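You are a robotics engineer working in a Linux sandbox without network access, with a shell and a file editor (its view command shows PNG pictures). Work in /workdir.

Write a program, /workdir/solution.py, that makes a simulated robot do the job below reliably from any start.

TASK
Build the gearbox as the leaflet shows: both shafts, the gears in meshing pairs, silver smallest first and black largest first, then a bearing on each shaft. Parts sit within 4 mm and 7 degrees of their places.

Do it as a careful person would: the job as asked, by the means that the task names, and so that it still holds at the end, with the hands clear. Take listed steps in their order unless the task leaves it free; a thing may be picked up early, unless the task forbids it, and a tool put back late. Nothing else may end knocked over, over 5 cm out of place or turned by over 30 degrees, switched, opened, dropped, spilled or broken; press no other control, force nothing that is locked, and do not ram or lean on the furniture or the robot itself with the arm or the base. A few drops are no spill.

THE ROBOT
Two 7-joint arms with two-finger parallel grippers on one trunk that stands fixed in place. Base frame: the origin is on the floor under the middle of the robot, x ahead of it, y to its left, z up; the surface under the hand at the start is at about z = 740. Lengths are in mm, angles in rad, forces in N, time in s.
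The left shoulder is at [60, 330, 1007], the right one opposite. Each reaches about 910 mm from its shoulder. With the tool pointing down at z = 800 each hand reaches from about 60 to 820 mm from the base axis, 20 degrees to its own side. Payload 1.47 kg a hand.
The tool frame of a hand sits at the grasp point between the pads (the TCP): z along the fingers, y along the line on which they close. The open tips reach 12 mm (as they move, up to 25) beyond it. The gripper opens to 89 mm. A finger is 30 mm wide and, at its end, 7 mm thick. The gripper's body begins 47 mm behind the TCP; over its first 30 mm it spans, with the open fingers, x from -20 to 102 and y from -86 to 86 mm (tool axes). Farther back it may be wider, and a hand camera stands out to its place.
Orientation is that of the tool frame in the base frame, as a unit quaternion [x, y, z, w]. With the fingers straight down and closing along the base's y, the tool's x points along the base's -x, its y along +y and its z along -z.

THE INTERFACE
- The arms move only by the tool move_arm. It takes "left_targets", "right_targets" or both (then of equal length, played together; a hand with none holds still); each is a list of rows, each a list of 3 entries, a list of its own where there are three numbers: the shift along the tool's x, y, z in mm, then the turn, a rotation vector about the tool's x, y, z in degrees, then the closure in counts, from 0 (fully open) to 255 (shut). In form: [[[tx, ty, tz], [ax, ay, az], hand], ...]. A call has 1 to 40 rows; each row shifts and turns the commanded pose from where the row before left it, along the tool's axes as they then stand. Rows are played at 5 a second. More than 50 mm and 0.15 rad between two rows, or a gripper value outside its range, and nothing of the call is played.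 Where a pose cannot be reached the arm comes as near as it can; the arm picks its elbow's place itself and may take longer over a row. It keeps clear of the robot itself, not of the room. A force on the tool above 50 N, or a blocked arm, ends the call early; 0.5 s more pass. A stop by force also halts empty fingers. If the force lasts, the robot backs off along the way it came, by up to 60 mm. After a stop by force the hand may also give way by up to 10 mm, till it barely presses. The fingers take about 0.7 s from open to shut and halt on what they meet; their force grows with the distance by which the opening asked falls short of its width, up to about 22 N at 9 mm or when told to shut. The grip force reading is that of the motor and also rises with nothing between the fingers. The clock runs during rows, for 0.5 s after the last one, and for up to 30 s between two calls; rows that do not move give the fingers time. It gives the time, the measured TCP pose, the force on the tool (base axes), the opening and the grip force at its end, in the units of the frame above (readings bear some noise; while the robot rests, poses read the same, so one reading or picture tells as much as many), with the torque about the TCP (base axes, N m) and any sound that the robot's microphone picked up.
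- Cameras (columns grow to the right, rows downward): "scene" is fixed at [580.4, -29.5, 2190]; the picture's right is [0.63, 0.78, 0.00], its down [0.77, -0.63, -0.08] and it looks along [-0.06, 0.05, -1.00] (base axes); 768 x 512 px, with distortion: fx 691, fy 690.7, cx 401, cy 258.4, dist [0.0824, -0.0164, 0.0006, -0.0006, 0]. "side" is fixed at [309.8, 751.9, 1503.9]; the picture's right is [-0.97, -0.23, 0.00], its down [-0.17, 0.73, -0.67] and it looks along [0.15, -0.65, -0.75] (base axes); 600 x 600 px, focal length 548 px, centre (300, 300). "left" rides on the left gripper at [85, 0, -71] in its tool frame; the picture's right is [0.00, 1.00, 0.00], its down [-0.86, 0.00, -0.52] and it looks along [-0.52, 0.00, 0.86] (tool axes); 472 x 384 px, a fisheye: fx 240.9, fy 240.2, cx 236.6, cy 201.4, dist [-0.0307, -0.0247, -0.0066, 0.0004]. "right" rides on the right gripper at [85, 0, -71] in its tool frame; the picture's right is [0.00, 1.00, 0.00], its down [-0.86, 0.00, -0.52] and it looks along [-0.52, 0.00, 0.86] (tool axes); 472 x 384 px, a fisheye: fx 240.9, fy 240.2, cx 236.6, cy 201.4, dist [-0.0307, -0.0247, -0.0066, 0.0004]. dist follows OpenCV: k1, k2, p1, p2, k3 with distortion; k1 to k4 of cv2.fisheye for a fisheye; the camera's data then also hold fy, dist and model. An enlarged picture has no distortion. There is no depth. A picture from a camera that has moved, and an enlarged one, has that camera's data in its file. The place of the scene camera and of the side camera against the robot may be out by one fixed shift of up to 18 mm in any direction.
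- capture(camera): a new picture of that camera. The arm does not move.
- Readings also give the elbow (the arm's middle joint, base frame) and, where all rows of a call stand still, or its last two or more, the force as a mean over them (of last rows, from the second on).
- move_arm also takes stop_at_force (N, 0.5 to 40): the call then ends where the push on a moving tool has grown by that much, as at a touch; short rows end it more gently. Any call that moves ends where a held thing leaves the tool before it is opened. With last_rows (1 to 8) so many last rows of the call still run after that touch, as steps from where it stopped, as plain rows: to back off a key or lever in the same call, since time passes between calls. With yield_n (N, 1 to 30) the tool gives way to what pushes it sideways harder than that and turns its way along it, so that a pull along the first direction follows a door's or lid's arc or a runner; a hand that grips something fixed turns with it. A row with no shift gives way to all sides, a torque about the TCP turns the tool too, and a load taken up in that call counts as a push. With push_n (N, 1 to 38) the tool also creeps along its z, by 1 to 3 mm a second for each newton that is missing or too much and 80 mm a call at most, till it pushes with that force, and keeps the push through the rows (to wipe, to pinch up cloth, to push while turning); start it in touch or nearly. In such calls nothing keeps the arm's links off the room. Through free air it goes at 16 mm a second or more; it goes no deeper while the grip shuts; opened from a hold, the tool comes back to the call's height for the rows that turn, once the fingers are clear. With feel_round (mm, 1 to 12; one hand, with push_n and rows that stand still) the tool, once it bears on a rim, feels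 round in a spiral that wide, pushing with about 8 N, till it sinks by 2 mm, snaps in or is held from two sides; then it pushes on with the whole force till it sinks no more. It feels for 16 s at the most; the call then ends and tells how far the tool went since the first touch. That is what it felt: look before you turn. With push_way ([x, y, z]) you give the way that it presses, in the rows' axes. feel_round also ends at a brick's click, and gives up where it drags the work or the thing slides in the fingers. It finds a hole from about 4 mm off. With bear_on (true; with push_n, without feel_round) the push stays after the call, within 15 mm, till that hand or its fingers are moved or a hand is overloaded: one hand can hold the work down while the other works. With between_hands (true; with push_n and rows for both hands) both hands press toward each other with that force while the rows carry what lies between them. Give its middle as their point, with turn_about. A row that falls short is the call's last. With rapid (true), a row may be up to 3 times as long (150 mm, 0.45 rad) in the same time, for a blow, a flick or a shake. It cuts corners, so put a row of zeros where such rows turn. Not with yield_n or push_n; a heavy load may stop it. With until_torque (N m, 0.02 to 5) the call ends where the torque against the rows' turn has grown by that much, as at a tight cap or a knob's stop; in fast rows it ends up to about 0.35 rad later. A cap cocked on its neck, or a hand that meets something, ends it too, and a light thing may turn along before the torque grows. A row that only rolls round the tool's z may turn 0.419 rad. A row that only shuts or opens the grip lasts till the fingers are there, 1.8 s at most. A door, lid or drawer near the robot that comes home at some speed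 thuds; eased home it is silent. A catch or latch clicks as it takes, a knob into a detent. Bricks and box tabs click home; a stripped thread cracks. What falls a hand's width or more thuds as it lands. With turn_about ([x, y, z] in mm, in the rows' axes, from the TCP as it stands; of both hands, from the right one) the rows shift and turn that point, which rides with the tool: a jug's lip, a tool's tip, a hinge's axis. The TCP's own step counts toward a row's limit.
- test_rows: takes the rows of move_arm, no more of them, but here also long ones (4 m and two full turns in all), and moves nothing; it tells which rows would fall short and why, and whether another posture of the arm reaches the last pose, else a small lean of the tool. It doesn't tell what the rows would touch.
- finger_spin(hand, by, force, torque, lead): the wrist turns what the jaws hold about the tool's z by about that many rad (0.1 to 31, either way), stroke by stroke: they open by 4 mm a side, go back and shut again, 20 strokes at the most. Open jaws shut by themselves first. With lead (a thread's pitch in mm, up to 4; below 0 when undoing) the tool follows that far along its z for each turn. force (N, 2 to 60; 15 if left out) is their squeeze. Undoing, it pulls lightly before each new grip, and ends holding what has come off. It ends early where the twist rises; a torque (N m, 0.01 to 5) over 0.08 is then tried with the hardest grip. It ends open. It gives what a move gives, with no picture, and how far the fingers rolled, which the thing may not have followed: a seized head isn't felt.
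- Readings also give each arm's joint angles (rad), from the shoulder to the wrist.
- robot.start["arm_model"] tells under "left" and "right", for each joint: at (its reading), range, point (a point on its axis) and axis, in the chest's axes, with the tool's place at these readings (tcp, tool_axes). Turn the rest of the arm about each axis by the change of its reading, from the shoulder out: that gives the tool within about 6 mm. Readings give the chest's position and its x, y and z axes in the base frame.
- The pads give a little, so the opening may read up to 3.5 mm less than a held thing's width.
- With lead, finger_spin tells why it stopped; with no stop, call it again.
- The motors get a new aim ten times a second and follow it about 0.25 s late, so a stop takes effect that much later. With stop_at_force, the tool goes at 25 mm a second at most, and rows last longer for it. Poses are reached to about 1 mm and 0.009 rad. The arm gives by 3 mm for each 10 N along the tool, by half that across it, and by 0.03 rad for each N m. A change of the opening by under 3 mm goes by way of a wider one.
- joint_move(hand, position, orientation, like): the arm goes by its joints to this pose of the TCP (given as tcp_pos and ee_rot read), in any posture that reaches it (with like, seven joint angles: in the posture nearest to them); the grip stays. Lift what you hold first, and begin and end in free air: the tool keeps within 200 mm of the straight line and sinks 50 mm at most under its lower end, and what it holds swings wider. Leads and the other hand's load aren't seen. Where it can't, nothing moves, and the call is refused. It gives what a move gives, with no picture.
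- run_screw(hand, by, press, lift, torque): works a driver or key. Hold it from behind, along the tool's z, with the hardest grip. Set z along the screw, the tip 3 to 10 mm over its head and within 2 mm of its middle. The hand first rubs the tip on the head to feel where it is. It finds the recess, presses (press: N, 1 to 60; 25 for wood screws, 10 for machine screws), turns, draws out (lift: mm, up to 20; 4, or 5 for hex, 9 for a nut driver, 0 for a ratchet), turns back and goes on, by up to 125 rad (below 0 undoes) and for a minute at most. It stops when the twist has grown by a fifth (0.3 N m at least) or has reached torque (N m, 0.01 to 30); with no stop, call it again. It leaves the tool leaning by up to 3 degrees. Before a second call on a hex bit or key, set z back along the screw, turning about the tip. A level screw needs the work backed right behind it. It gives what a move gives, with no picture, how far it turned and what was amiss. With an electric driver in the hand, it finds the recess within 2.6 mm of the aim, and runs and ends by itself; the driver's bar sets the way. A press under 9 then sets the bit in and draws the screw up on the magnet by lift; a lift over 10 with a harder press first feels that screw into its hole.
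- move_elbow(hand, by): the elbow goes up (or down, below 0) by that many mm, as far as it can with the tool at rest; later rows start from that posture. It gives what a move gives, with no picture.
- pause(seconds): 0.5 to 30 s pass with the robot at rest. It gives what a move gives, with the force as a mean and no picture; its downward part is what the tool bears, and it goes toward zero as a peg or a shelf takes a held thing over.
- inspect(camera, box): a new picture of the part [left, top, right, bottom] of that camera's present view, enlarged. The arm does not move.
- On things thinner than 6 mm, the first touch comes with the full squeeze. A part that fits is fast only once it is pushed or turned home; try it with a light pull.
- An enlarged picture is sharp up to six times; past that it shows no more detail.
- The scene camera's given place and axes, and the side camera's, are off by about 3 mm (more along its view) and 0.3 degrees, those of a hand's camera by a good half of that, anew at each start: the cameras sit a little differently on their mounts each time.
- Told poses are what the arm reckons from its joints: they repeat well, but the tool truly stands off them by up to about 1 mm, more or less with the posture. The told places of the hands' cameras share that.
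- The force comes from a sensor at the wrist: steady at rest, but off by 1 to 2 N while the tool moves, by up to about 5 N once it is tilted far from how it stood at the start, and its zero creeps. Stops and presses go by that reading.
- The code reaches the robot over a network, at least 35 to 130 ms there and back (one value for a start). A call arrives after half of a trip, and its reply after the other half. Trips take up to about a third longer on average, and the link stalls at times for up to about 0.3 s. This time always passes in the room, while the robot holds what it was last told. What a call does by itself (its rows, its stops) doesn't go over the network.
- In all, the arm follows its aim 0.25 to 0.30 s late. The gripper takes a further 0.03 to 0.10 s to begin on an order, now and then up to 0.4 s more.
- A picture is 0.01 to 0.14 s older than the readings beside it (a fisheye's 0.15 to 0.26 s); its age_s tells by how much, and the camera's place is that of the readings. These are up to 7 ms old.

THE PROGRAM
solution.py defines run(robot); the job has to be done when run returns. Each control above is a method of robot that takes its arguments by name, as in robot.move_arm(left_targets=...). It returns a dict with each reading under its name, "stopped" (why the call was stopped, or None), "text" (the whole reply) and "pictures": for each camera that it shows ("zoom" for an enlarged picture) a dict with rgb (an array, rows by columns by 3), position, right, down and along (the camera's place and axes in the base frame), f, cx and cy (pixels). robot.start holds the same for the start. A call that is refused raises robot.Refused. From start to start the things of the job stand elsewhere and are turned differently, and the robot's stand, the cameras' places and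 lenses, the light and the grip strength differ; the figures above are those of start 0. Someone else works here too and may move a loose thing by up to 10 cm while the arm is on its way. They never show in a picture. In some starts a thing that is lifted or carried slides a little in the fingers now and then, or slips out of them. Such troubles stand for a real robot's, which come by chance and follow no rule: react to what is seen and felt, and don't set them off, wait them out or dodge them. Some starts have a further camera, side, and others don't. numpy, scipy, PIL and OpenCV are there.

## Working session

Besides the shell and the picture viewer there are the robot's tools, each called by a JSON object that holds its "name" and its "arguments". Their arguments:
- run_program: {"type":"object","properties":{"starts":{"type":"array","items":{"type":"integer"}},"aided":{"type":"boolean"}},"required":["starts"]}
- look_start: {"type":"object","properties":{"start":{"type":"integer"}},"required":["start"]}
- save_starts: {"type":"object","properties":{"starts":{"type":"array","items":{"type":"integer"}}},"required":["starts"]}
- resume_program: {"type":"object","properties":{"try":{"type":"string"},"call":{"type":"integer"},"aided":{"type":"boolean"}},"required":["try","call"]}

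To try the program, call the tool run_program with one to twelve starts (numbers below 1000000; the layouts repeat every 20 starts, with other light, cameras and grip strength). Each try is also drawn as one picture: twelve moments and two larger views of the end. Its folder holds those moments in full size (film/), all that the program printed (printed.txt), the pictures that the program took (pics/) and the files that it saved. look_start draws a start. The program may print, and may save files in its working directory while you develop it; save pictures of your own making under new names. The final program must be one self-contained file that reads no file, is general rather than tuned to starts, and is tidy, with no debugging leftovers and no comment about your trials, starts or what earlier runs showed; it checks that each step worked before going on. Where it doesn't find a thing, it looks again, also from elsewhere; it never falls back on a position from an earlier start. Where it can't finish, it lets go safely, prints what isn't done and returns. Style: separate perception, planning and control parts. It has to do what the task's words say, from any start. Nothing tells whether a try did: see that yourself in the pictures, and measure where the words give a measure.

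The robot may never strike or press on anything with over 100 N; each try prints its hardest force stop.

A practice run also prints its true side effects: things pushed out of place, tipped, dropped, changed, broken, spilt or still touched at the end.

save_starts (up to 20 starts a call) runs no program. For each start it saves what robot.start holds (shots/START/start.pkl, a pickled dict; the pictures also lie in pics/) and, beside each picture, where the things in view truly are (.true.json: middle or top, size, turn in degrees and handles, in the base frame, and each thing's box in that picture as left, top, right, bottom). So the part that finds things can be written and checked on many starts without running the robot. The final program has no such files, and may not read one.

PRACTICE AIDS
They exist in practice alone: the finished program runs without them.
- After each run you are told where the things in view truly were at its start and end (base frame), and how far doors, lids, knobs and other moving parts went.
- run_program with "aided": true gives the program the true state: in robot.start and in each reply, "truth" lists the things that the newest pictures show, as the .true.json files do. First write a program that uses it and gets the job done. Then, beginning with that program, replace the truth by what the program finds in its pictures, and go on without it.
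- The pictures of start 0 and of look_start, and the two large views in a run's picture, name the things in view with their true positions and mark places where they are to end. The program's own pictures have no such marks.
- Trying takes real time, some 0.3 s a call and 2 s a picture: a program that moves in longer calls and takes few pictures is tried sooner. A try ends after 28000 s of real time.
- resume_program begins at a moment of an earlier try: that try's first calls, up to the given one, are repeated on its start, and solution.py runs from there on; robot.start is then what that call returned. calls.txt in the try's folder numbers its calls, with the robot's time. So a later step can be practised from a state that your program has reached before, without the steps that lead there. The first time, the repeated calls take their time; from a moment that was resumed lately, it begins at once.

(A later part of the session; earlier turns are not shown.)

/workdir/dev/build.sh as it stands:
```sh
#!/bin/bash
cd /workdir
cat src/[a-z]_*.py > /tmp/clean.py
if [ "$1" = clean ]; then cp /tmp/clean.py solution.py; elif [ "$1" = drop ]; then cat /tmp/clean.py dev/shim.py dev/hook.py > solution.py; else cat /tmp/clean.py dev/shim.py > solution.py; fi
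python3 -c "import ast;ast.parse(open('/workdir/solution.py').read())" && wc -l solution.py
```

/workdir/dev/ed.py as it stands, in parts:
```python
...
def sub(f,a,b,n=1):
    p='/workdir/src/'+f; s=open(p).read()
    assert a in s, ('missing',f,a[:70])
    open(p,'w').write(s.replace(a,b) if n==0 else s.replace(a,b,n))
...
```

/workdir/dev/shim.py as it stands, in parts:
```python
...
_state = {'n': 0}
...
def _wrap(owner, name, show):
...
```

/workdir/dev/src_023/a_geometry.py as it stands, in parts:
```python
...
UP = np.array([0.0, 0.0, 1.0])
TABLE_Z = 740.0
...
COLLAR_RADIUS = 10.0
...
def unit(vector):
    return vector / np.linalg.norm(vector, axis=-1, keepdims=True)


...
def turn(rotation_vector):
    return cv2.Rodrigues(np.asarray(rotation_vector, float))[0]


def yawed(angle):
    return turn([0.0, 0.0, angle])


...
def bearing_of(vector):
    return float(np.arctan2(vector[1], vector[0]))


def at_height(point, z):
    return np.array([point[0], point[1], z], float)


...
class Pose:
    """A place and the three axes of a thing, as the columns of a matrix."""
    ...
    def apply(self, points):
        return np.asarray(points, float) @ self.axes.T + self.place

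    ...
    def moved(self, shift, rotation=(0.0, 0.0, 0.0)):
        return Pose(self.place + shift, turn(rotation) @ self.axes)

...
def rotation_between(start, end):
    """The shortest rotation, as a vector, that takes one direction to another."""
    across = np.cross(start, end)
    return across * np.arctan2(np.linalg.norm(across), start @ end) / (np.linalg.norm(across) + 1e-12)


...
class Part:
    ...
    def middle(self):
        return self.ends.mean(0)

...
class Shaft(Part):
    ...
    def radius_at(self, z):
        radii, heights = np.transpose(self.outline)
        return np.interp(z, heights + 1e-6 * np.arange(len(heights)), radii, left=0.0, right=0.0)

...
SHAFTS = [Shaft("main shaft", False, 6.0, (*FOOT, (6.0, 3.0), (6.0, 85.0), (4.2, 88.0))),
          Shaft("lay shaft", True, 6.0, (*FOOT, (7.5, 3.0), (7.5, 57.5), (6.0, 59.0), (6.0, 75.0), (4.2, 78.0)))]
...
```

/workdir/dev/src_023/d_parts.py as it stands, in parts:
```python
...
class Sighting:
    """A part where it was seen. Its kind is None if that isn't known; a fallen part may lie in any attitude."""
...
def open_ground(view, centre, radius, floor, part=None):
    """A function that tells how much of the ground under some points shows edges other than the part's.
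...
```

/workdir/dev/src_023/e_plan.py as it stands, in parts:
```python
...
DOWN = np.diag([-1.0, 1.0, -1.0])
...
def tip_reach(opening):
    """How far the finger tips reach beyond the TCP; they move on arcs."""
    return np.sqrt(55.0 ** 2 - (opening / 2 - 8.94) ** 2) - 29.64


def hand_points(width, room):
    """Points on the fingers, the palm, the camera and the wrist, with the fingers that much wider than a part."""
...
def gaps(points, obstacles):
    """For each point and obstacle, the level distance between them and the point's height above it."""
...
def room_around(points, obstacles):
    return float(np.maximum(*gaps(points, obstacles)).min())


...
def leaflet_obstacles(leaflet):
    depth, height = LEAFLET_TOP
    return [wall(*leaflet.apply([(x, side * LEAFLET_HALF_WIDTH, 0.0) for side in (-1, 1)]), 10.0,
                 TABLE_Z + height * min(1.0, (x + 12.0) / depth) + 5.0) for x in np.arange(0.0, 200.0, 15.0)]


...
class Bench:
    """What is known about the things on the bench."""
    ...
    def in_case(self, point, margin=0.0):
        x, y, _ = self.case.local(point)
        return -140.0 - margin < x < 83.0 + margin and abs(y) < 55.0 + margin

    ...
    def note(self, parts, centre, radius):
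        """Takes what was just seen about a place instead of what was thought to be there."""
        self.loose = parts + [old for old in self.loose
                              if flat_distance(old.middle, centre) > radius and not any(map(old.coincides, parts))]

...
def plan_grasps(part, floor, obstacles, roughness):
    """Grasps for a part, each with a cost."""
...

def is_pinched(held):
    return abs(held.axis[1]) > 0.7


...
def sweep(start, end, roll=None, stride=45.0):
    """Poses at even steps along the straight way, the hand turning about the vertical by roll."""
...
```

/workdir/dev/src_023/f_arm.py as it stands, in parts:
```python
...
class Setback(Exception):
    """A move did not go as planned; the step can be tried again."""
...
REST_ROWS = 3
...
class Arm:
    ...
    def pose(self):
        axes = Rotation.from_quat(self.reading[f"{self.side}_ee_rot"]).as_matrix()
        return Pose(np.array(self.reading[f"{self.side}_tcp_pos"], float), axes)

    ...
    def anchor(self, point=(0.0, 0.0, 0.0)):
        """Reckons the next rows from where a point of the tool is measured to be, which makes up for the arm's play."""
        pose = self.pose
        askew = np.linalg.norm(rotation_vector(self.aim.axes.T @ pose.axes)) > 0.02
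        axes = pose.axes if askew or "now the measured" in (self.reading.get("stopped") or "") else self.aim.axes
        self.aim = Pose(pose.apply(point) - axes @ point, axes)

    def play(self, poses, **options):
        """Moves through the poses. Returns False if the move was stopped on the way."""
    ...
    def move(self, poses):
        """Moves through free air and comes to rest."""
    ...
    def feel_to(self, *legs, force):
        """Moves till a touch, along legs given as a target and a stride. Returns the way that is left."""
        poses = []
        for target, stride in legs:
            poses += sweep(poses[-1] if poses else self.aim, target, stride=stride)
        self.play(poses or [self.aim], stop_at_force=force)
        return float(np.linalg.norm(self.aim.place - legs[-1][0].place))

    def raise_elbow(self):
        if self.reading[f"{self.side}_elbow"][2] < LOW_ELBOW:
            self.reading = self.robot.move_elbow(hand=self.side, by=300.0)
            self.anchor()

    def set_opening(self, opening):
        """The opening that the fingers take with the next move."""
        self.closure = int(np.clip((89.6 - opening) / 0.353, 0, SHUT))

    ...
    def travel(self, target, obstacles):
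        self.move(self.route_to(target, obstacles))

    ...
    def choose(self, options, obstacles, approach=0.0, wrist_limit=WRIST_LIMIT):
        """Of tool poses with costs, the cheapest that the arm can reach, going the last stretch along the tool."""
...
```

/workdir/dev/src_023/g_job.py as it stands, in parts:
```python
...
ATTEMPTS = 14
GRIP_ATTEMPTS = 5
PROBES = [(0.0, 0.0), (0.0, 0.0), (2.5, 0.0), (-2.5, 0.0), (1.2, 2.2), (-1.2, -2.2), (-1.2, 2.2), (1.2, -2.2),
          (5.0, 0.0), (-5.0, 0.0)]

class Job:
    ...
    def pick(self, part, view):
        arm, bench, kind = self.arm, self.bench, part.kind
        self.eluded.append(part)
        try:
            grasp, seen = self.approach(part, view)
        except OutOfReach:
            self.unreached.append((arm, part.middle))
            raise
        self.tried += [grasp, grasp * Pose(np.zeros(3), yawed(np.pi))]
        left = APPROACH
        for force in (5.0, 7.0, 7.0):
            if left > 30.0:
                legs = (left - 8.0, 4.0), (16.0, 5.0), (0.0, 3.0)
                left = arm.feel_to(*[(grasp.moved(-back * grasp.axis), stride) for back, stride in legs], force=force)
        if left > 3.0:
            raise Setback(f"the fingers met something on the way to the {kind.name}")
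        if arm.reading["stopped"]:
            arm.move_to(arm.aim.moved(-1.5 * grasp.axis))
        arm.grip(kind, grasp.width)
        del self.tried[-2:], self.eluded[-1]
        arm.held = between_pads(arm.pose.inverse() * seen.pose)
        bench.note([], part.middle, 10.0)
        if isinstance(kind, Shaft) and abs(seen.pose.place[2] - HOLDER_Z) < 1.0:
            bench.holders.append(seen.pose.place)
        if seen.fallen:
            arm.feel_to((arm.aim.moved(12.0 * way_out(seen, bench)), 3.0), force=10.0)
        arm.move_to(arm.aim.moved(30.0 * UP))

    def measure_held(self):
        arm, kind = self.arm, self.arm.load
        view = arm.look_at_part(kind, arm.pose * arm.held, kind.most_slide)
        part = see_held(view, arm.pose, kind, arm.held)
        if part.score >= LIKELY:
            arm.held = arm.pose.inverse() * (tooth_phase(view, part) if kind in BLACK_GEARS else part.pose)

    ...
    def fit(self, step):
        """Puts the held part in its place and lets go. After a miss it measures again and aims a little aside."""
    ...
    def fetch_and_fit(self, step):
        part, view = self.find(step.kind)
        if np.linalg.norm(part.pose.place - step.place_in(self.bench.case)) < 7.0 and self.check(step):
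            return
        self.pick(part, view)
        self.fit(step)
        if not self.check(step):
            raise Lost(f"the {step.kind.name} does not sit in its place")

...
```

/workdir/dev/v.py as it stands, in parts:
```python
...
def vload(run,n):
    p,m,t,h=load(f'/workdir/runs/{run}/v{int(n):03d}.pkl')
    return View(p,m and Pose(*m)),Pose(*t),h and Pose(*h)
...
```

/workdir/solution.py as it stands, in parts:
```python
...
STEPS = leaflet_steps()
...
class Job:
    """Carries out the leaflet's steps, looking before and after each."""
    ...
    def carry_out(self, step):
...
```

View /tmp/m.png

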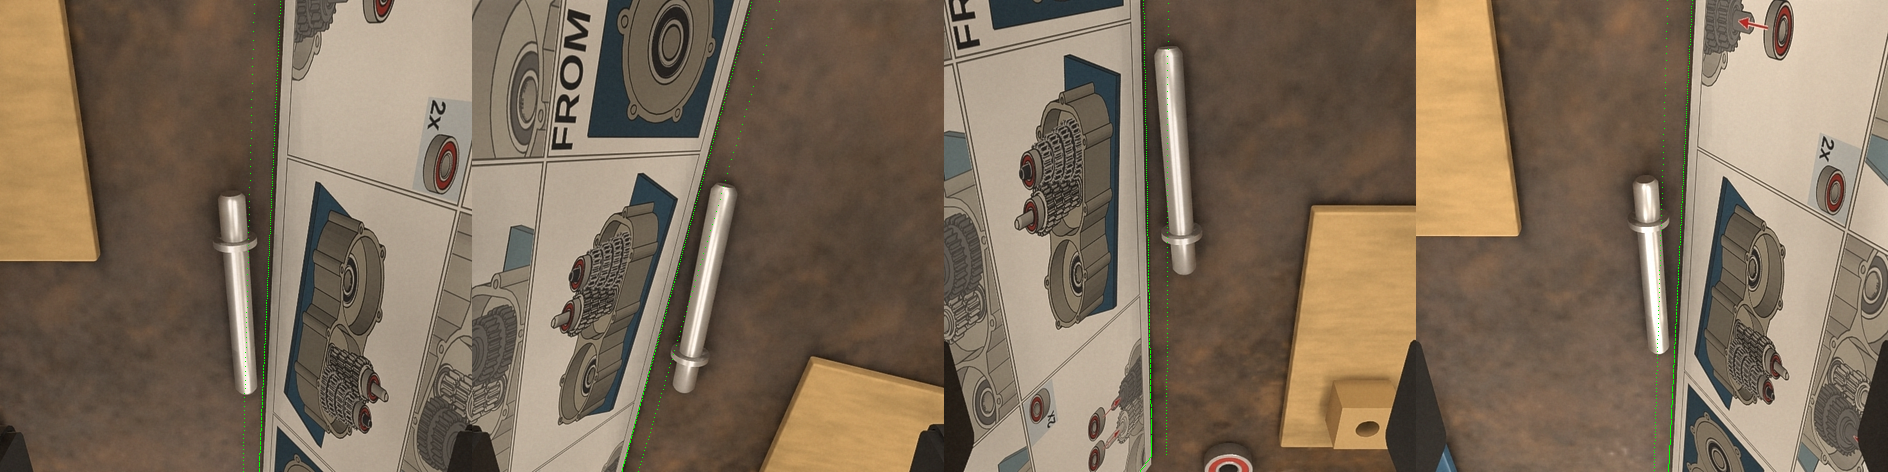

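```bash
cd /workdir && cat > /tmp/e1.py <<'E'
exec(open('/workdir/dev/ed.py').read())
sub('e_plan.py','''for side in (-1, 1)]), 10.0,
                 TABLE_Z + height * min(1.0, (x + 12.0) / depth) + 5.0) for x in np.arange(0.0, 200.0, 15.0)]''',
'''for side in (-1, 1)]), 0.1 * x + 4.0,
                 TABLE_Z + height * min(1.0, (1.1 * x + 7.0) / depth) + 2.0) for x in np.geomspace(40.0, 220.0, 14) - 40.0]''')
sub('e_plan.py','''def is_pinched(held):''','''def way_to_open(part, obstacles, roughness):
    """The level direction, across a lying shaft, in which the ground is freer."""
    across, spine = unit(np.cross(UP, part.pose.axis)), np.linspace(*part.pose.apply(part.kind.ends), 12)

    def crowding(way):
        ground = at_height(way, 0.0) * np.arange(15.0, 60.0, 4.0)[:, None, None] + spine - COLLAR_RADIUS * UP
        ground = ground.reshape(-1, 3)
        return roughness(ground) + np.mean(gaps(ground, obstacles)[0].min(1) < 0.0)

    return min((across, -across), key=crowding)


def plan_presses(part, way, obstacles):
    """Poses, each with a cost, in which the shut fingers' tips bear on a lying shaft that is to be rolled this way."""
    points, presses = hand_points(0.0, 0.0), []
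    for along in (-10.0, 0.0, 10.0):
        crest = part.middle + along * part.pose.axis + part.kind.radius_at(part.kind.middle[2]) * UP
        for yaw in bearing_of(way) + np.array([0.0, np.pi]):
            tool = Pose(crest + 6.0 * way + tip_reach(0.0) * UP, yawed(yaw) @ DOWN)
            room = room_around(tool.apply(points), obstacles)
            if room > -3.0:
                presses.append((20.0 / (room + 4.0) + 0.3 * abs(along), tool))
    return presses


def is_pinched(held):''')
sub('f_arm.py','''    def raise_elbow(self):''','''    def wipe(self, shift, force):
        """Presses along the tool with this force, and keeps the push while it shifts."""
        self.play([self.aim] * 6 + sweep(self.aim, self.aim.moved(shift), stride=2.5) + [self.aim.moved(shift)] * REST_ROWS, push_n=force)
        self.anchor()

    def raise_elbow(self):''')
sub('g_job.py','''    def measure_held(self):''','''    def roll_out(self, part, view):
        """Rolls a lying shaft into the open under the tips of the shut fingers."""
        arm, obstacles = self.arm, self.bench.obstacles(but=part)
        way = way_to_open(part, obstacles, open_ground(view, part.middle, 80.0, TABLE_Z, part))
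        press = arm.choose(plan_presses(part, way, obstacles), self.bench.obstacles())
        arm.set_opening(0.0)
        arm.travel(press.moved(30.0 * UP), self.bench.obstacles())
        for stroke in ROLLING_STROKES:
            arm.feel_to((press.moved(UP), 3.0), force=4.0)
            arm.wipe(stroke * way, 4.0)
            arm.move([arm.aim.moved(10.0 * UP), press.moved(10.0 * UP)])
        self.bench.note([replace(part, pose=part.pose.moved(0.55 * sum(ROLLING_STROKES) * way))], part.middle, 10.0)

    def measure_held(self):''')
sub('g_job.py','''        self.eluded.append(part)
        try:
            grasp, seen''','''        try:
            grasp, seen''')
sub('g_job.py','''        self.pick(part, view)
        self.fit(step)''','''        failures = sum(map(part.coincides, self.eluded))
        self.eluded.append(part)
        if failures % 2 and isinstance(step.kind, Shaft) and part.pose.tilt > 1.3 and not self.bench.in_case(part.middle):
            self.roll_out(part, view)
            raise Setback(f"the {step.kind.name} had to be rolled into the open")
        self.pick(part, view)
        self.fit(step)''')
sub('g_job.py','''GRIP_ATTEMPTS = 5
''','''GRIP_ATTEMPTS = 5
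ROLLING_STROKES = (18.0, 40.0)
''')
E
python3 /tmp/e1.py && cat > /tmp/t9.py <<'E'
import sys; sys.argv=sys.argv[:1]
exec(open('/workdir/dev/v.py').read())
L=Pose(np.array([650.43,89.85,740.]),yawed(np.radians(-0.5)))
ob=leaflet_obstacles(Pose(np.array([0,0,740.])))
for o in ob: print('x %.1f r %.1f covers %.1f..%.1f top %.1f  true x of top %.1f'%(o[0],o[4],o[0]-o[4],o[0]+o[4],o[5]-740,(o[5]-740)/262*151))
b=Bench(Pose(np.array([432.5,-65.5,776.]),yawed(np.radians(-85.6))),L)
ax=unit(np.array([2.41,-33.96,-1.62]))
v,_,_=vload('023_start81',31)
for d in (-8,0,10,20,32):
    p=Sighting(SHAFTS[0],Pose(np.array([633.8-d,123.1,750.1]),turn(rotation_between(UP,ax))),0.6,True,True)
    r=open_ground(v,p.middle,80.,TABLE_Z,p)
    way=way_to_open(p,b.obstacles(),r)
    g=plan_grasps(p,TABLE_Z,b.obstacles(),r)
    print(d,way,[(round(c,1),t.place,round(np.degrees(t.yaw))) for c,t in plan_presses(p,way,b.obstacles())],len(g),g and min(c for c,_ in g))
E
python3 /tmp/t9.py
```

```text
x 0.0 r 4.0 covers -4.0..4.0 top 14.1  true x of top 8.2
x 5.6 r 4.6 covers 1.0..10.2 top 24.8  true x of top 14.3
x 12.0 r 5.2 covers 6.8..17.2 top 37.0  true x of top 21.3
x 19.3 r 5.9 covers 13.4..25.2 top 50.9  true x of top 29.4
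x 27.6 r 6.8 covers 20.8..34.3 top 66.8  true x of top 38.5
x 37.1 r 7.7 covers 29.4..44.8 top 84.9  true x of top 48.9
x 47.9 r 8.8 covers 39.1..56.6 top 105.5  true x of top 60.8
x 60.2 r 10.0 covers 50.1..70.2 top 129.0  true x of top 74.3
x 74.2 r 11.4 covers 62.8..85.6 top 155.8  true x of top 89.8
x 90.2 r 13.0 covers 77.2..103.2 top 186.3  true x of top 107.4
x 108.4 r 14.8 covers 93.6..123.3 top 221.1  true x of top 127.4
x 129.2 r 16.9 covers 112.3..146.2 top 260.8  true x of top 150.3
x 153.0 r 19.3 covers 133.7..172.3 top 264.0  true x of top 152.2
x 180.0 r 22.0 covers 158.0..202.0 top 264.0  true x of top 152.2
-8 [-1.   -0.07  0.  ] [(11.3, array([637.51,  98.76, 779.59]), -176), (12.3, array([638.22,  88.8 , 779.11]), -176)] 0 []
0 [-1.   -0.07  0.  ] [(6.7, array([629.51,  98.76, 779.59]), -176), (4.3, array([630.22,  88.8 , 779.11]), -176), (8.2, array([630.93,  78.84, 778.64]), -176)] 0 []
10 [-1.   -0.07  0.  ] [(4.3, array([619.51,  98.76, 779.59]), -176), (1.4, array([620.22,  88.8 , 779.11]), -176), (4.5, array([620.93,  78.84, 778.64]), -176)] 0 []
20 [-1.   -0.07  0.  ] [(3.8, array([609.51,  98.76, 779.59]), -176), (0.8, array([610.22,  88.8 , 779.11]), -176), (3.8, array([610.93,  78.84, 778.64]), -176)] 0 []
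32 [-1.   -0.07  0.  ] [(3.6, array([597.51,  98.76, 779.59]), -176), (0.6, array([598.22,  88.8 , 779.11]), -176), (3.6, array([598.93,  78.84, 778.64]), -176)] 18 66.40601483084285
```

```bash
cd /workdir && cat > dev/hint.py <<'E'


# ---- practice hint for resumed runs ----
_survey = Job.survey
def _survey2(j):
    c = _survey(j)
    if not _state.get('hinted'):
        _state['hinted'] = True
        c = c + [Sighting(None, Pose(np.array(HINT, float)), 1.5)]
    return c
Job.survey = _survey2
E
cat >> dev/shim.py <<'E'
_wrap(Job, 'roll_out', lambda r, *a: 'done')
E
dev/build.sh && (echo "HINT=(635,90,759)"; cat dev/hint.py; echo "STEPS_ALL=STEPS"; echo "def _b(j):
    for s in STEPS[:2]: j.carry_out(s)
Job.build=_b") >> solution.py
```

```text
2137 solution.py
```

{"name": "resume_program", "arguments": {"try": "023_start81", "call": 91}}

```text
start 81: the program crashed; ended at 218 s after 0 calls; force stops 0; side effects: none; picture: runs/024_start81/film.png
truly, at the start (base frame, mm): crankcase half middle [432.0, -43.0, 768.0], turned -86.0 degrees; main shaft middle [528.0, 237.0, 805.0], turned -90.0 degrees; smallest silver gear middle [271.0, 223.0, 747.0], turned 78.0 degrees; small silver gear middle [409.0, 163.0, 756.0], turned 55.0 degrees; large silver gear middle [287.0, -10.0, 747.0], turned -88.0 degrees; largest silver gear middle [471.0, 343.0, 747.0], turned -111.0 degrees; ball bearing middle [602.0, 302.0, 745.0], turned 65.0 degrees; lay shaft middle [542.0, -347.0, 800.0], turned -92.0 degrees; largest black gear middle [463.0, -336.0, 756.0], turned -150.0 degrees; large black gear middle [305.0, -115.0, 747.0], turned 90.0 degrees; small black gear middle [334.0, -356.0, 756.0], turned -34.0 degrees; smallest black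 gear middle [419.0, -439.0, 747.0], turned 60.0 degrees; ball bearing middle [676.0, -265.0, 745.0], turned 119.0 degrees; lay shaft board middle [456.0, -302.0, 755.0], turned -92.0 degrees; main shaft board middle [440.0, 195.0, 755.0], turned -90.0 degrees; pebble middle [562.0, 347.0, 742.0], turned -40.0 degrees
truly, at the end (base frame, mm): crankcase half middle [432.0, -43.0, 768.0], turned -86.0 degrees; main shaft middle [637.0, 89.0, 749.0], turned -170.0 degrees; smallest silver gear middle [271.0, 223.0, 747.0], turned 78.0 degrees; small silver gear middle [409.0, 163.0, 756.0], turned 56.0 degrees; large silver gear middle [287.0, -10.0, 747.0], turned -88.0 degrees; largest silver gear middle [471.0, 343.0, 747.0], turned -111.0 degrees; ball bearing middle [602.0, 302.0, 745.0], turned 65.0 degrees; lay shaft middle [542.0, -347.0, 800.0], turned -92.0 degrees; largest black gear middle [463.0, -336.0, 756.0], turned -150.0 degrees; large black gear middle [305.0, -115.0, 747.0], turned 90.0 degrees; small black gear middle [334.0, -356.0, 756.0], turned -34.0 degrees; smallest black gear middle [419.0, -439.0, 747.0], turned 60.0 degrees; ball bearing middle [676.0, -265.0, 745.0], turned 119.0 degrees; fallen leaf middle [370.0, 530.0, 742.0], turned 153.0 degrees; fallen leaf middle [305.0, 442.0, 742.0], turned -125.0 degrees
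Traceback (most recent call last):
  File "solution.py", line 2068, in run
    job = Job(robot)
  File "solution.py", line 1650, in __init__
    self.arms = [Arm(robot, "left"), Arm(robot, "right")]
                 ~~~^^^^^^^^^^^^^^^
  File "solution.py", line 1448, in __init__
    self.lens = View(robot.start["pictures"][side])
                     ~~~~~~~~~~~~~~~~~~~~~~~^^^^^^
KeyError: 'left'
```

```bash
cd /workdir && cat >> dev/hint.py <<'E'
_run = run
def run(robot):
    robot.start.setdefault('pictures', {})
    for s in ('left', 'right'): robot.start['pictures'][s] = robot.capture(camera=s)['pictures'][s]
    _run(robot)
def _b(j):
    for s in STEPS[:UPTO]: j.carry_out(s)
Job.build = _b
E
dev/build.sh && (echo "HINT=(635,90,759); UPTO=1"; cat dev/hint.py) >> solution.py
```

```text
2137 solution.py
```

{"name": "resume_program", "arguments": {"try": "023_start81", "call": 91}}

```text
start 81: the program ran to its end; ended at 716 s after 196 calls; force stops 0; side effects: none; picture: runs/025_start81/film.png
truly, at the start (base frame, mm): crankcase half middle [432.0, -43.0, 768.0], turned -86.0 degrees; main shaft middle [528.0, 237.0, 805.0], turned -90.0 degrees; smallest silver gear middle [271.0, 223.0, 747.0], turned 78.0 degrees; small silver gear middle [409.0, 163.0, 756.0], turned 55.0 degrees; large silver gear middle [287.0, -10.0, 747.0], turned -88.0 degrees; largest silver gear middle [471.0, 343.0, 747.0], turned -111.0 degrees; ball bearing middle [602.0, 302.0, 745.0], turned 65.0 degrees; lay shaft middle [542.0, -347.0, 800.0], turned -92.0 degrees; largest black gear middle [463.0, -336.0, 756.0], turned -150.0 degrees; large black gear middle [305.0, -115.0, 747.0], turned 90.0 degrees; small black gear middle [334.0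, -356.0, 756.0], turned -34.0 degrees; smallest black gear middle [419.0, -439.0, 747.0], turned 60.0 degrees; ball bearing middle [676.0, -265.0, 745.0], turned 119.0 degrees; lay shaft board middle [456.0, -302.0, 755.0], turned -92.0 degrees; main shaft board middle [440.0, 195.0, 755.0], turned -90.0 degrees; pebble middle [562.0, 347.0, 742.0], turned -40.0 degrees
truly, at the end (base frame, mm): crankcase half middle [432.0, -43.0, 768.0], turned -86.0 degrees; main shaft middle [433.0, -65.0, 810.0], turned 46.0 degrees; smallest silver gear middle [271.0, 223.0, 747.0], turned 78.0 degrees; small silver gear middle [409.0, 163.0, 756.0], turned 56.0 degrees; large silver gear middle [287.0, -10.0, 747.0], turned -88.0 degrees; largest silver gear middle [471.0, 343.0, 747.0], turned -111.0 degrees; ball bearing middle [602.0, 302.0, 745.0], turned 65.0 degrees; lay shaft middle [542.0, -347.0, 800.0], turned -92.0 degrees; largest black gear middle [463.0, -336.0, 756.0], turned -150.0 degrees; large black gear middle [305.0, -115.0, 747.0], turned 90.0 degrees; small black gear middle [334.0, -356.0, 756.0], turned -34.0 degrees; smallest black gear middle [419.0, -439.0, 747.0], turned 60.0 degrees; ball bearing middle [676.0, -265.0, 745.0], turned 119.0 degrees; fallen leaf middle [370.0, 530.0, 742.0], turned 153.0 degrees; fallen leaf middle [305.0, 442.0, 742.0], turned -125.0 degrees
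main shaft on the main seat: the fingers have no room at the main shaft
main shaft on the main seat: the main shaft had to be rolled into the open
main shaft on the main seat: the main shaft slipped out of the fingers
main shaft on the main seat: the main shaft has to be laid down and gripped anew
Not done: lay shaft on the lay seat, smallest silver gear on the main seat, largest black gear on the lay seat, small silver gear on the main seat, large black gear on the lay seat, large silver gear on the main seat, small black gear on the lay seat, largest silver gear on the main seat, smallest black gear on the lay seat, ball bearing on the main seat, ball bearing on the lay seat
```

```bash
cd /workdir && awk '/no room/{f=1} f' runs/025_start81/log.txt | cut -c1-250 | grep -v "look_at\|unwind" | head -120
```

```text
  !! approach Setback('the fingers have no room at the main shaft')
  !! pick Setback('the fingers have no room at the main shaft')
  play l t367 n5 <[636.81  89.19 905.  ] tilt 0.0 yaw 180.0> err [-0.21  0.01 -0.1 ]/0.5 j -0.2 0.8 0.9 1.4 -0.6 1.3 -2.4 el 1190 F [ 0. -1. -0.] op 88.8 
  parts_on []
  play l t373 n6 <[591.28  89.22 915.  ] tilt 0.0 yaw 180.0> err [-0.08  0.08  0.2 ]/0.5 j -0.3 0.7 1.0 1.6 -0.6 1.2 -2.4 el 1220 F [ 0. -0.  0.] op 88.8 
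  play l t377 n13 <[624.63  45.76 915.  ] tilt 0.0 yaw -105.0> err [ 0.27 -0.46  0.  ]/0.5 j 0.0 0.7 0.7 1.3 -0.5 1.3 -1.1 el 1200 F [ 0. -1.  0.] op 88.8 
  play l t384 n30 <[636.28 134.22 915.  ] tilt 0.0 yaw 90.0> err [-0.58  0.38 -0.5 ]/0.2 j 0.2 0.5 0.1 1.5 -0.1 1.1 1.9 el 1236 F [ 0. -0.  0.] op 88.8 
  play l t388 n17 <[631.28  89.22 915.  ] tilt 0.0 yaw 0.0> err [-0.08 -0.22  0.1 ]/0.3 j 0.1 0.6 0.4 1.4 -0.2 1.2 0.5 el 1224 F [ 0. -0.  0.] op 88.8 
  search_closely main shaft at [636.28  89.22 748.53] -> <main shaft [633.9  122.98 749.81] tilt 87.1 yaw -160.2 sc 0.64>  of [<main shaft [633.9  122.98 749.81] tilt 87.1 yaw -160.2 sc 0.64>, <main shaft [640.84  33.13 743.46] tilt 83.2 yaw -64.4 sc
  find <main shaft [633.9  122.98 749.81] tilt 87.1 yaw -160.2 sc 0.64>
  play l t425 n29 <[630.43  88.68 808.75] tilt 0.0 yaw -175.8> err [ 0.37 -0.08  0.35]/0.4 j -0.2 0.9 0.8 1.5 -0.7 1.1 -2.3 el 1166 F [ 0. -0.  0.] op 0.0 
  play l t427 n10 <[630.43  88.68 779.75] tilt 0.0 yaw -175.8> err [ 0.57 -0.08  0.45]/0.4 j -0.2 0.9 0.8 1.5 -0.7 1.0 -2.3 el 1154 F [ 0. -0.  0.] op 0.0 
  play l t431 n17 <[612.48  87.34 779.75] tilt 0.0 yaw -175.8> err [ 1.02 -0.64 -1.45]/0.5 j -0.2 0.9 0.8 1.6 -0.7 1.0 -2.2 el 1164 F [ 1. -2.  4.] op 0.0 
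  play l t433 n5 <[630.43  88.68 788.75] tilt 0.0 yaw -175.8> err [-0.63  1.32 -2.65]/0.4 j -0.2 0.9 0.8 1.5 -0.7 1.0 -2.3 el 1158 F [ 0. -0.  0.] op 0.0 
  play l t434 n4 <[630.43  88.68 788.75] tilt 0.0 yaw -175.8> err [0.27 0.12 0.25]/0.4 j -0.2 0.9 0.8 1.5 -0.7 1.0 -2.3 el 1159 F [-0. -1. -0.] op 0.0 
  play l t436 n4 <[630.43  88.68 779.75] tilt 0.0 yaw -175.8> err [-0.13 -0.18  0.45]/0.3 j -0.2 0.9 0.8 1.5 -0.7 1.0 -2.3 el 1155 F [ 0. -0.  0.] op 0.0 
  play l t442 n25 <[590.54  85.71 779.75] tilt 0.0 yaw -175.8> err [ 0.66 -2.61 -1.45]/0.3 j -0.2 0.8 0.8 1.7 -0.7 0.9 -2.2 el 1178 F [ 0. -2.  4.] op 0.0 
  play l t443 n5 <[630.43  88.68 788.75] tilt 0.0 yaw -175.8> err [-0.53  2.42 -3.35]/0.6 j -0.2 0.9 0.8 1.5 -0.7 1.0 -2.3 el 1159 F [-0. -0.  0.] op 0.0 
  play l t444 n4 <[630.43  88.68 788.75] tilt 0.0 yaw -175.8> err [-0.23  0.02  0.35]/0.6 j -0.2 0.9 0.8 1.5 -0.7 1.0 -2.3 el 1159 F [ 0. -0. -0.] op 0.0 
  roll_out done
  play l t447 n7 <[630.2  88.7 905. ] tilt 0.0 yaw -175.8> err [ 0.  -0.4 -0.4]/0.6 j -0.2 0.8 0.9 1.4 -0.6 1.3 -2.3 el 1196 F [ 0. -1.  0.] op 0.0 
  play l t449 n5 <[604.6   86.76 905.  ] tilt 0.0 yaw 180.0> err [ 0.8  -0.06  0.5 ]/0.5 j -0.3 0.7 0.9 1.5 -0.6 1.2 -2.4 el 1213 F [ 0. -1.  0.] op 88.8 
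  parts_on []
  examine nothing at <main shaft [602.08 120.62 749.81] tilt 87.1 yaw -160.2 sc 0.64>
  play l t455 n6 <[ 604.6    86.76 1010.  ] tilt 0.0 yaw 180.0> err [ 0.2   0.94 -0.5 ]/0.5 j -0.2 0.6 1.0 1.3 -0.5 1.5 -2.4 el 1228 F [-0. -1. -0.] op 88.8 
  parts_on []
  play l t464 n15 <[604.6   41.76 915.  ] tilt 0.0 yaw -90.0> err [-0.1  -0.46  0.2 ]/0.5 j 0.0 0.6 0.7 1.4 -0.4 1.2 -0.9 el 1217 F [ 0. -0. -0.] op 88.8 
  play l t468 n15 <[559.6   86.76 915.  ] tilt 0.0 yaw -180.0> err [-0.3  -0.06 -0.3 ]/0.3 j -0.4 0.6 1.0 1.7 -0.5 1.1 -2.3 el 1242 F [ 0. -0.  0.] op 88.8 
  play l t476 n33 <[627.1  125.73 915.  ] tilt 0.0 yaw 60.0> err [ 0.2   0.47 -1.  ]/0.3 j 0.2 0.5 0.2 1.5 -0.1 1.1 1.5 el 1239 F [-1. -1.  0.] op 88.8 
  play l t479 n11 <[582.1  125.73 915.  ] tilt 0.0 yaw 120.0> err [-0.3  -0.43  0.8 ]/0.7 j 0.3 0.4 0.1 1.7 -0.0 1.1 2.5 el 1263 F [ 0. -1.  0.] op 88.8 
  search_closely main shaft at [604.6   86.76 748.12] -> <main shaft [593.13 117.93 749.36] tilt 87.2 yaw -160.6 sc 0.57>  of [<main shaft [593.13 117.93 749.36] tilt 87.2 yaw -160.6 sc 0.57>, <main shaft [614.71  35.82 736.45] tilt 50.2 yaw -89.1 sc
  find <main shaft [593.13 117.93 749.36] tilt 87.2 yaw -160.6 sc 0.57>
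  choose 6 options, best 116.3, took 116.3
  play l t512 n9 <[589.03  71.73 833.69] tilt 10.0 yaw 103.6> err [0.17 0.17 0.61]/0.3 j 0.4 0.5 0.1 1.9 -0.2 0.7 2.5 el 1244 F [-0.  0. -0.] op 20.0 
  approach [<[599.99  74.36 769.67] tilt 10.0 yaw 103.6>, <main shaft [593.13 117.93 749.36] tilt 87.2 yaw -160.6 sc 0.57>] w 12+8
  play l t516 n18 <[599.99  74.36 769.67] tilt 10.0 yaw 103.6> err [-0.19 -0.46 -1.67]/0.3 j 0.4 0.6 0.1 1.8 -0.3 0.6 2.5 el 1216 F [-0.  0. -0.] op 20.0 
  play l t517 n1 <[599.99  74.36 769.67] tilt 10.0 yaw 103.6> err [-0.19 -0.46 -1.57]/0.3 j 0.4 0.6 0.1 1.8 -0.3 0.6 2.5 el 1216 F [-1.  0. -0.] op 11.6 
  play l t518 n4 <[599.99  74.36 781.67] tilt 10.0 yaw 103.6> err [-1.09 -0.16 -1.37]/0.3 j 0.4 0.6 0.1 1.8 -0.3 0.6 2.5 el 1222 F [-1.  0. -1.] op 11.6 
  !! play Lost('the main shaft slipped out of the fingers')
  !! pick Lost('the main shaft slipped out of the fingers')
  play l t521 n1 <[599.1  74.4 810.9] tilt 9.8 yaw 103.6> err [ 0.  -0.1  0. ]/0.0 j 0.4 0.5 0.1 1.8 -0.2 0.7 2.5 el 1233 F [-1.  0. -0.] op 8.0 
  play l t523 n6 <[594.95  73.48 905.  ] tilt 9.8 yaw 103.6> err [ 0.05 -0.38  0.  ]/0.0 j 0.4 0.4 0.1 1.8 -0.2 0.9 2.4 el 1259 F [-1.  0.  0.] op 8.0 
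  play l t525 n6 <[599.1  74.4 905. ] tilt 0.0 yaw 90.0> err [-0.3  0.5 -0.1]/0.2 j 0.3 0.5 0.2 1.6 -0.1 1.1 2.1 el 1242 F [ 0. -0.  0.] op 88.8 
  parts_on []
  examine nothing at <main shaft [599.1  74.4 747. ] tilt 0.0 yaw 0.0 sc 1.00>
  play l t530 n6 <[ 599.1   74.4 1010. ] tilt 0.0 yaw 90.0> err [-0.1 -0.3  0.4]/0.2 j 0.3 0.4 0.2 1.4 -0.1 1.4 2.1 el 1251 F [ 0. -1. -0.] op 88.8 
  parts_on []
  play l t541 n24 <[610.75  30.93 915.  ] tilt 0.0 yaw -75.0> err [ 0.35 -0.53  0.5 ]/0.2 j 0.1 0.7 0.6 1.4 -0.4 1.2 -0.6 el 1211 F [ 0. -0. -0.] op 88.8 
  play l t546 n17 <[554.1  74.4 915. ] tilt 0.0 yaw 180.0> err [-0.3  0.8  0.4]/0.2 j -0.4 0.6 1.0 1.7 -0.5 1.1 -2.3 el 1242 F [-0. -0.  0.] op 88.8 
  play l t554 n33 <[621.6  113.37 915.  ] tilt 0.0 yaw 60.0> err [ 0.3  -0.17  0.7 ]/0.1 j 0.2 0.5 0.3 1.5 -0.1 1.1 1.5 el 1238 F [-1. -0.  0.] op 88.8 
  play l t557 n11 <[576.6  113.37 915.  ] tilt 0.0 yaw 120.0> err [ 0.3   0.13 -0.5 ]/0.2 j 0.3 0.3 0.1 1.7 -0.0 1.0 2.5 el 1265 F [ 0. -0.  0.] op 88.8 
  search_closely main shaft at [599.1  74.4 781. ] -> <main shaft [579.44 112.34 749.73] tilt 87.6 yaw -14.2 sc 0.59>  of [<main shaft [579.44 112.34 749.73] tilt 87.6 yaw -14.2 sc 0.59>, <main shaft [594.18  29.84 737.95] tilt 41.9 yaw -70.3 sc 0.19
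  find <main shaft [579.44 112.34 749.73] tilt 87.6 yaw -14.2 sc 0.59>
  choose 52 options, best 107.2, took 107.3
  play l t589 n10 <[582.94  91.75 832.37] tilt 17.0 yaw 99.7> err [ 0.46 -0.35  0.13]/0.1 j 0.1 0.4 0.2 1.9 0.3 0.6 1.9 el 1250 F [1. 0. 0.] op 28.4 
  approach [<[586.13  73.01 770.21] tilt 17.0 yaw 99.7>, <main shaft [579.44 112.34 749.73] tilt 87.6 yaw -14.2 sc 0.59>] w 12+16
  play l t594 n18 <[586.13  73.01 770.21] tilt 17.0 yaw 99.7> err [-0.33  0.09 -1.01]/0.1 j 0.2 0.6 0.2 1.9 0.2 0.5 1.9 el 1221 F [1. 0. 0.] op 28.4 
  play l t595 n1 <[586.13  73.01 770.21] tilt 17.0 yaw 99.7> err [-0.23  0.19 -0.71]/0.1 j 0.2 0.6 0.2 1.9 0.2 0.5 1.9 el 1222 F [ 1.  1. -0.] op 11.6 
  play l t596 n4 <[586.13  73.01 782.21] tilt 17.0 yaw 99.7> err [-0.53 -0.31 -0.31]/0.1 j 0.2 0.6 0.2 1.9 0.2 0.5 1.9 el 1228 F [ 1.  0. -1.] op 11.6 
  play l t598 n4 <[586.13  73.01 812.21] tilt 17.0 yaw 99.7> err [-0.63 -0.41 -0.61]/0.1 j 0.2 0.5 0.2 1.9 0.2 0.6 1.9 el 1239 F [ 1.  1. -1.] op 11.6 
  pick <[43.71  0.    7.33] tilt 70.6 yaw 164.2>
  play l t601 n12 <[ 412.53  164.51 1010.  ] tilt 0.0 yaw 105.0> err [0.47 1.19 0.  ]/0.3 j 0.2 -0.3 0.2 2.2 0.1 1.2 2.2 el 1301 F [ 0. -0. -1.] op 11.6 
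  play l t604 n10 <[493.13 161.1  841.76] tilt 22.9 yaw 100.0> err [-0.03 -0.5  -0.06]/0.4 j 0.2 0.1 0.1 2.4 0.7 0.6 1.5 el 1293 F [ 1.  1. -1.] op 11.6 
  play l t609 n24 <[493.13 161.1  770.76] tilt 22.9 yaw 100.0> err [ 0.17 -0.6  11.24]/0.4 j 0.2 0.3 0.1 2.4 0.8 0.5 1.3 el 1275 F [ 1.  1. -1.] op 11.6 stopped in row 22 (left hand): changed by as much as was asked; the commanded pose now lies on th
  play l t610 n1 <[493.3 160.5 782. ] tilt 22.9 yaw 100.0> err [ 0.1  1.  -0.1]/0.3 j 0.2 0.3 0.1 2.4 0.8 0.5 1.3 el 1275 F [ 1.  1. -0.] op 28.0 
  set_down done
  play l t612 n7 <[491.61 170.09 905.  ] tilt 22.9 yaw 100.0> err [-0.61  1.11  0.6 ]/0.4 j 0.2 -0.0 0.1 2.3 0.6 0.8 1.6 el 1301 F [ 1.  1. -1.] op 28.0 
  play l t614 n7 <[492.53 164.51 905.  ] tilt 0.0 yaw 105.0> err [ 0.57 -0.51 -0.1 ]/0.3 j 0.2 0.1 0.1 2.2 -0.0 0.9 2.2 el 1297 F [-0. -0.  0.] op 88.8 
  parts_on [<small silver gear [408.93 163.3  756.  ] tilt 0.0 yaw 55.3 sc 0.76>, <None [529.63 237.31 757.  ] tilt 0.0 yaw 0.0 sc 0.22>]
  examine nothing at <main shaft [492.53 164.51 751.  ] tilt 0.0 yaw 0.0 sc 1.00>
  play l t620 n6 <[ 492.53  164.51 1010.  ] tilt 0.0 yaw 105.0> err [-0.33  0.39  0.  ]/0.3 j 0.2 -0.1 0.1 2.0 0.0 1.2 2.2 el 1301 F [-0. -0.  0.] op 88.8 
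  parts_on [<ball bearing [600.98 301.38 745.  ] tilt 0.0 yaw -156.0 sc 0.97>, <small silver gear [408.48 162.78 756.  ] tilt 0.0 yaw 33.2 sc 0.78>, <smallest silver gear [531.68 236.94 749.73] tilt 17.5 yaw 6.2 sc 0.36>]
  play l t633 n15 <[535.99 176.16 915.  ] tilt 0.0 yaw 15.0> err [ 0.11 -0.46 -0.2 ]/0.1 j 0.2 0.2 0.1 2.0 -0.0 1.0 0.6 el 1287 F [-0. -0.  0.] op 88.8 
  play l t637 n15 <[504.17 121.05 915.  ] tilt 0.0 yaw -75.0> err [ 0.13  0.15 -0.3 ]/0.1 j 0.1 0.1 0.3 2.0 -0.0 1.0 -0.8 el 1290 F [ 0. -0.  0.] op 88.8 
  play l t641 n15 <[449.06 152.87 915.  ] tilt 0.0 yaw -165.0> err [-0.36  0.03  0.  ]/0.2 j 0.1 -0.1 0.3 2.3 0.0 0.9 -2.5 el 1303 F [ 1. -0.  0.] op 88.8 
  play l t649 n37 <[480.88 207.98 915.  ] tilt 0.0 yaw 105.0> err [ 0.52 -0.18 -0.1 ]/0.4 j -0.1 -0.0 0.3 2.2 0.0 0.9 2.1 el 1302 F [ 0. -1. -0.] op 88.8 
  search_closely main shaft at [492.53 164.51 785.  ] -> <main shaft [486.63 196.71 758.49] tilt 87.4 yaw -131.5 sc 0.54>  of [<main shaft [486.63 196.71 758.49] tilt 87.4 yaw -131.5 sc 0.54>, <main shaft [485.15 107.37 744.4 ] tilt 86.4 yaw 172.3 sc
  find <main shaft [486.63 196.71 758.49] tilt 87.4 yaw -131.5 sc 0.54>
  choose 52 options, best 55.1, took 55.1
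  play l t682 n12 <[504.42  95.29 824.81] tilt 45.7 yaw 99.9> err [-0.42 -0.09  0.09]/0.3 j 0.4 0.8 0.4 1.4 -0.7 1.7 2.7 el 1173 F [-1. -2. -0.] op 28.8 
  approach [<[496.39 141.08 779.38] tilt 45.7 yaw 99.9>, <main shaft [486.63 196.71 758.49] tilt 87.4 yaw -131.5 sc 0.54>] w 12+16
  play l t687 n18 <[496.39 141.08 779.38] tilt 45.7 yaw 99.9> err [ 0.41  1.22 -0.18]/0.3 j 0.3 0.8 0.4 1.6 -0.7 1.6 2.8 el 1180 F [-1. -1. -0.] op 28.8 
  play l t688 n1 <[496.39 141.08 779.38] tilt 45.7 yaw 99.9> err [-0.29  0.12 -0.18]/0.1 j 0.3 0.8 0.4 1.6 -0.7 1.6 2.8 el 1180 F [-1. -1.  0.] op 11.6 
  play l t689 n4 <[496.39 141.08 791.38] tilt 45.7 yaw 99.9> err [ 0.01  0.12 -0.38]/0.2 j 0.3 0.8 0.4 1.6 -0.7 1.6 2.8 el 1185 F [-1. -2. -1.] op 11.6 
  play l t690 n4 <[496.39 141.08 821.38] tilt 45.7 yaw 99.9> err [-0.29  0.42 -0.58]/0.2 j 0.3 0.7 0.4 1.6 -0.7 1.6 2.7 el 1199 F [-0. -1. -0.] op 11.6 
  pick <[24.68  0.   54.69] tilt 47.1 yaw -4.8>
  play l t696 n24 <[452.46 -53.44 905.29] tilt 47.1 yaw 31.1> err [ 0.04  0.34 -0.09]/0.2 j -0.2 0.9 1.0 1.5 0.1 1.4 1.2 el 1167 F [ 3. -2.  0.] op 11.6 
  see_held <main shaft [432.89 -65.31 849.67] tilt 1.2 yaw 30.8 sc 0.30>
  measure_held <[24.94  0.45 54.72] tilt 48.3 yaw 0.3>
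  play l t698 n4 <[452.22 -51.35 905.04] tilt 48.3 yaw 34.6> err [-0.12  0.35  0.16]/0.3 j -0.2 0.9 1.0 1.5 0.1 1.3 1.2 el 1172 F [ 3. -2. -0.] op 11.6 
  play l t700 n10 <[452.22 -51.35 856.04] tilt 48.3 yaw 34.6> err [-0.22 -0.15 -0.34]/0.3 j -0.2 0.9 1.0 1.6 0.1 1.2 1.2 el 1156 F [ 3. -2. -0.] op 11.6 
  play l t704 n13 <[452.22 -51.35 831.34] tilt 48.3 yaw 34.6> err [ 0.28 -0.05  0.66]/0.3 j -0.2 1.0 0.9 1.6 0.0 1.2 1.2 el 1144 F [ 3. -1.  0.] op 11.6 
  play l t705 n1 <[452.22 -51.35 831.34] tilt 48.3 yaw 34.6> err [ 0.28 -0.05  0.56]/0.3 j -0.2 1.0 0.9 1.6 0.0 1.2 1.2 el 1144 F [ 3. -2.  1.] op 20.0 
  play l t706 n5 <[452.22 -51.35 905.  ] tilt 48.3 yaw 34.6> err [-0.02 -0.35  0.8 ]/0.3 j -0.2 0.9 1.0 1.6 0.1 1.3 1.2 el 1174 F [ 3. -1.  1.] op 20.0 
  play l t709 n10 <[432.53 -65.49 905.  ] tilt 0.0 yaw 30.0> err [-0.13  0.19 -0.3 ]/0.2 j 0.1 0.4 0.9 1.8 -0.4 1.1 1.6 el 1258 F [ 0. -0.  0.] op 88.8 
  look_wide v050
  find_case_again <[433.34 -65.35 776.  ] tilt 0.0 yaw -85.7>
  see_fitted <main shaft [433.07 -65.52 775.41] tilt 0.1 yaw 29.9 sc 0.62>
  check OK main shaft on the main seat <[433.07 -65.52 775.41] tilt 0.1 yaw 29.9> off [-0.27 -0.17 -0.59] cpu 404 mem 306
  play l t714 n21 <[ 200.  630. 1030.] tilt 0.0 yaw 30.0> err [0.7 0.9 0.3]/0.2 j -0.5 -0.6 -0.5 2.3 -0.3 1.4 -0.4 el 1278 F [-0. -1.  0.] op 88.8 
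```

```bash
cd /workdir && dev/build.sh drop && cat dev/rec.sh
```

```text
2187 solution.py
#!/bin/bash
# rec.sh run: the recoveries in short
awk '/DROP|!! /{on=1} on&&/DROP|!! (pick|fit|find|fetch|choose|approach|play|check)|search_closely|approach|set_down|MISS|FAILED|survey|check OK|stopped/{print NR": "$0} /check OK/{on=0}' /workdir/runs/$1/log.txt | sed -e 's/  */ /g' -e 's/stopped in row \([0-9]*\).*/STOP/' -e 's/ of \[<[a-z ]*[^>]*>, <[a-z ]*\([^>]*\)>.*/ 2nd \1/' | cut -c1-${W:-230}
```

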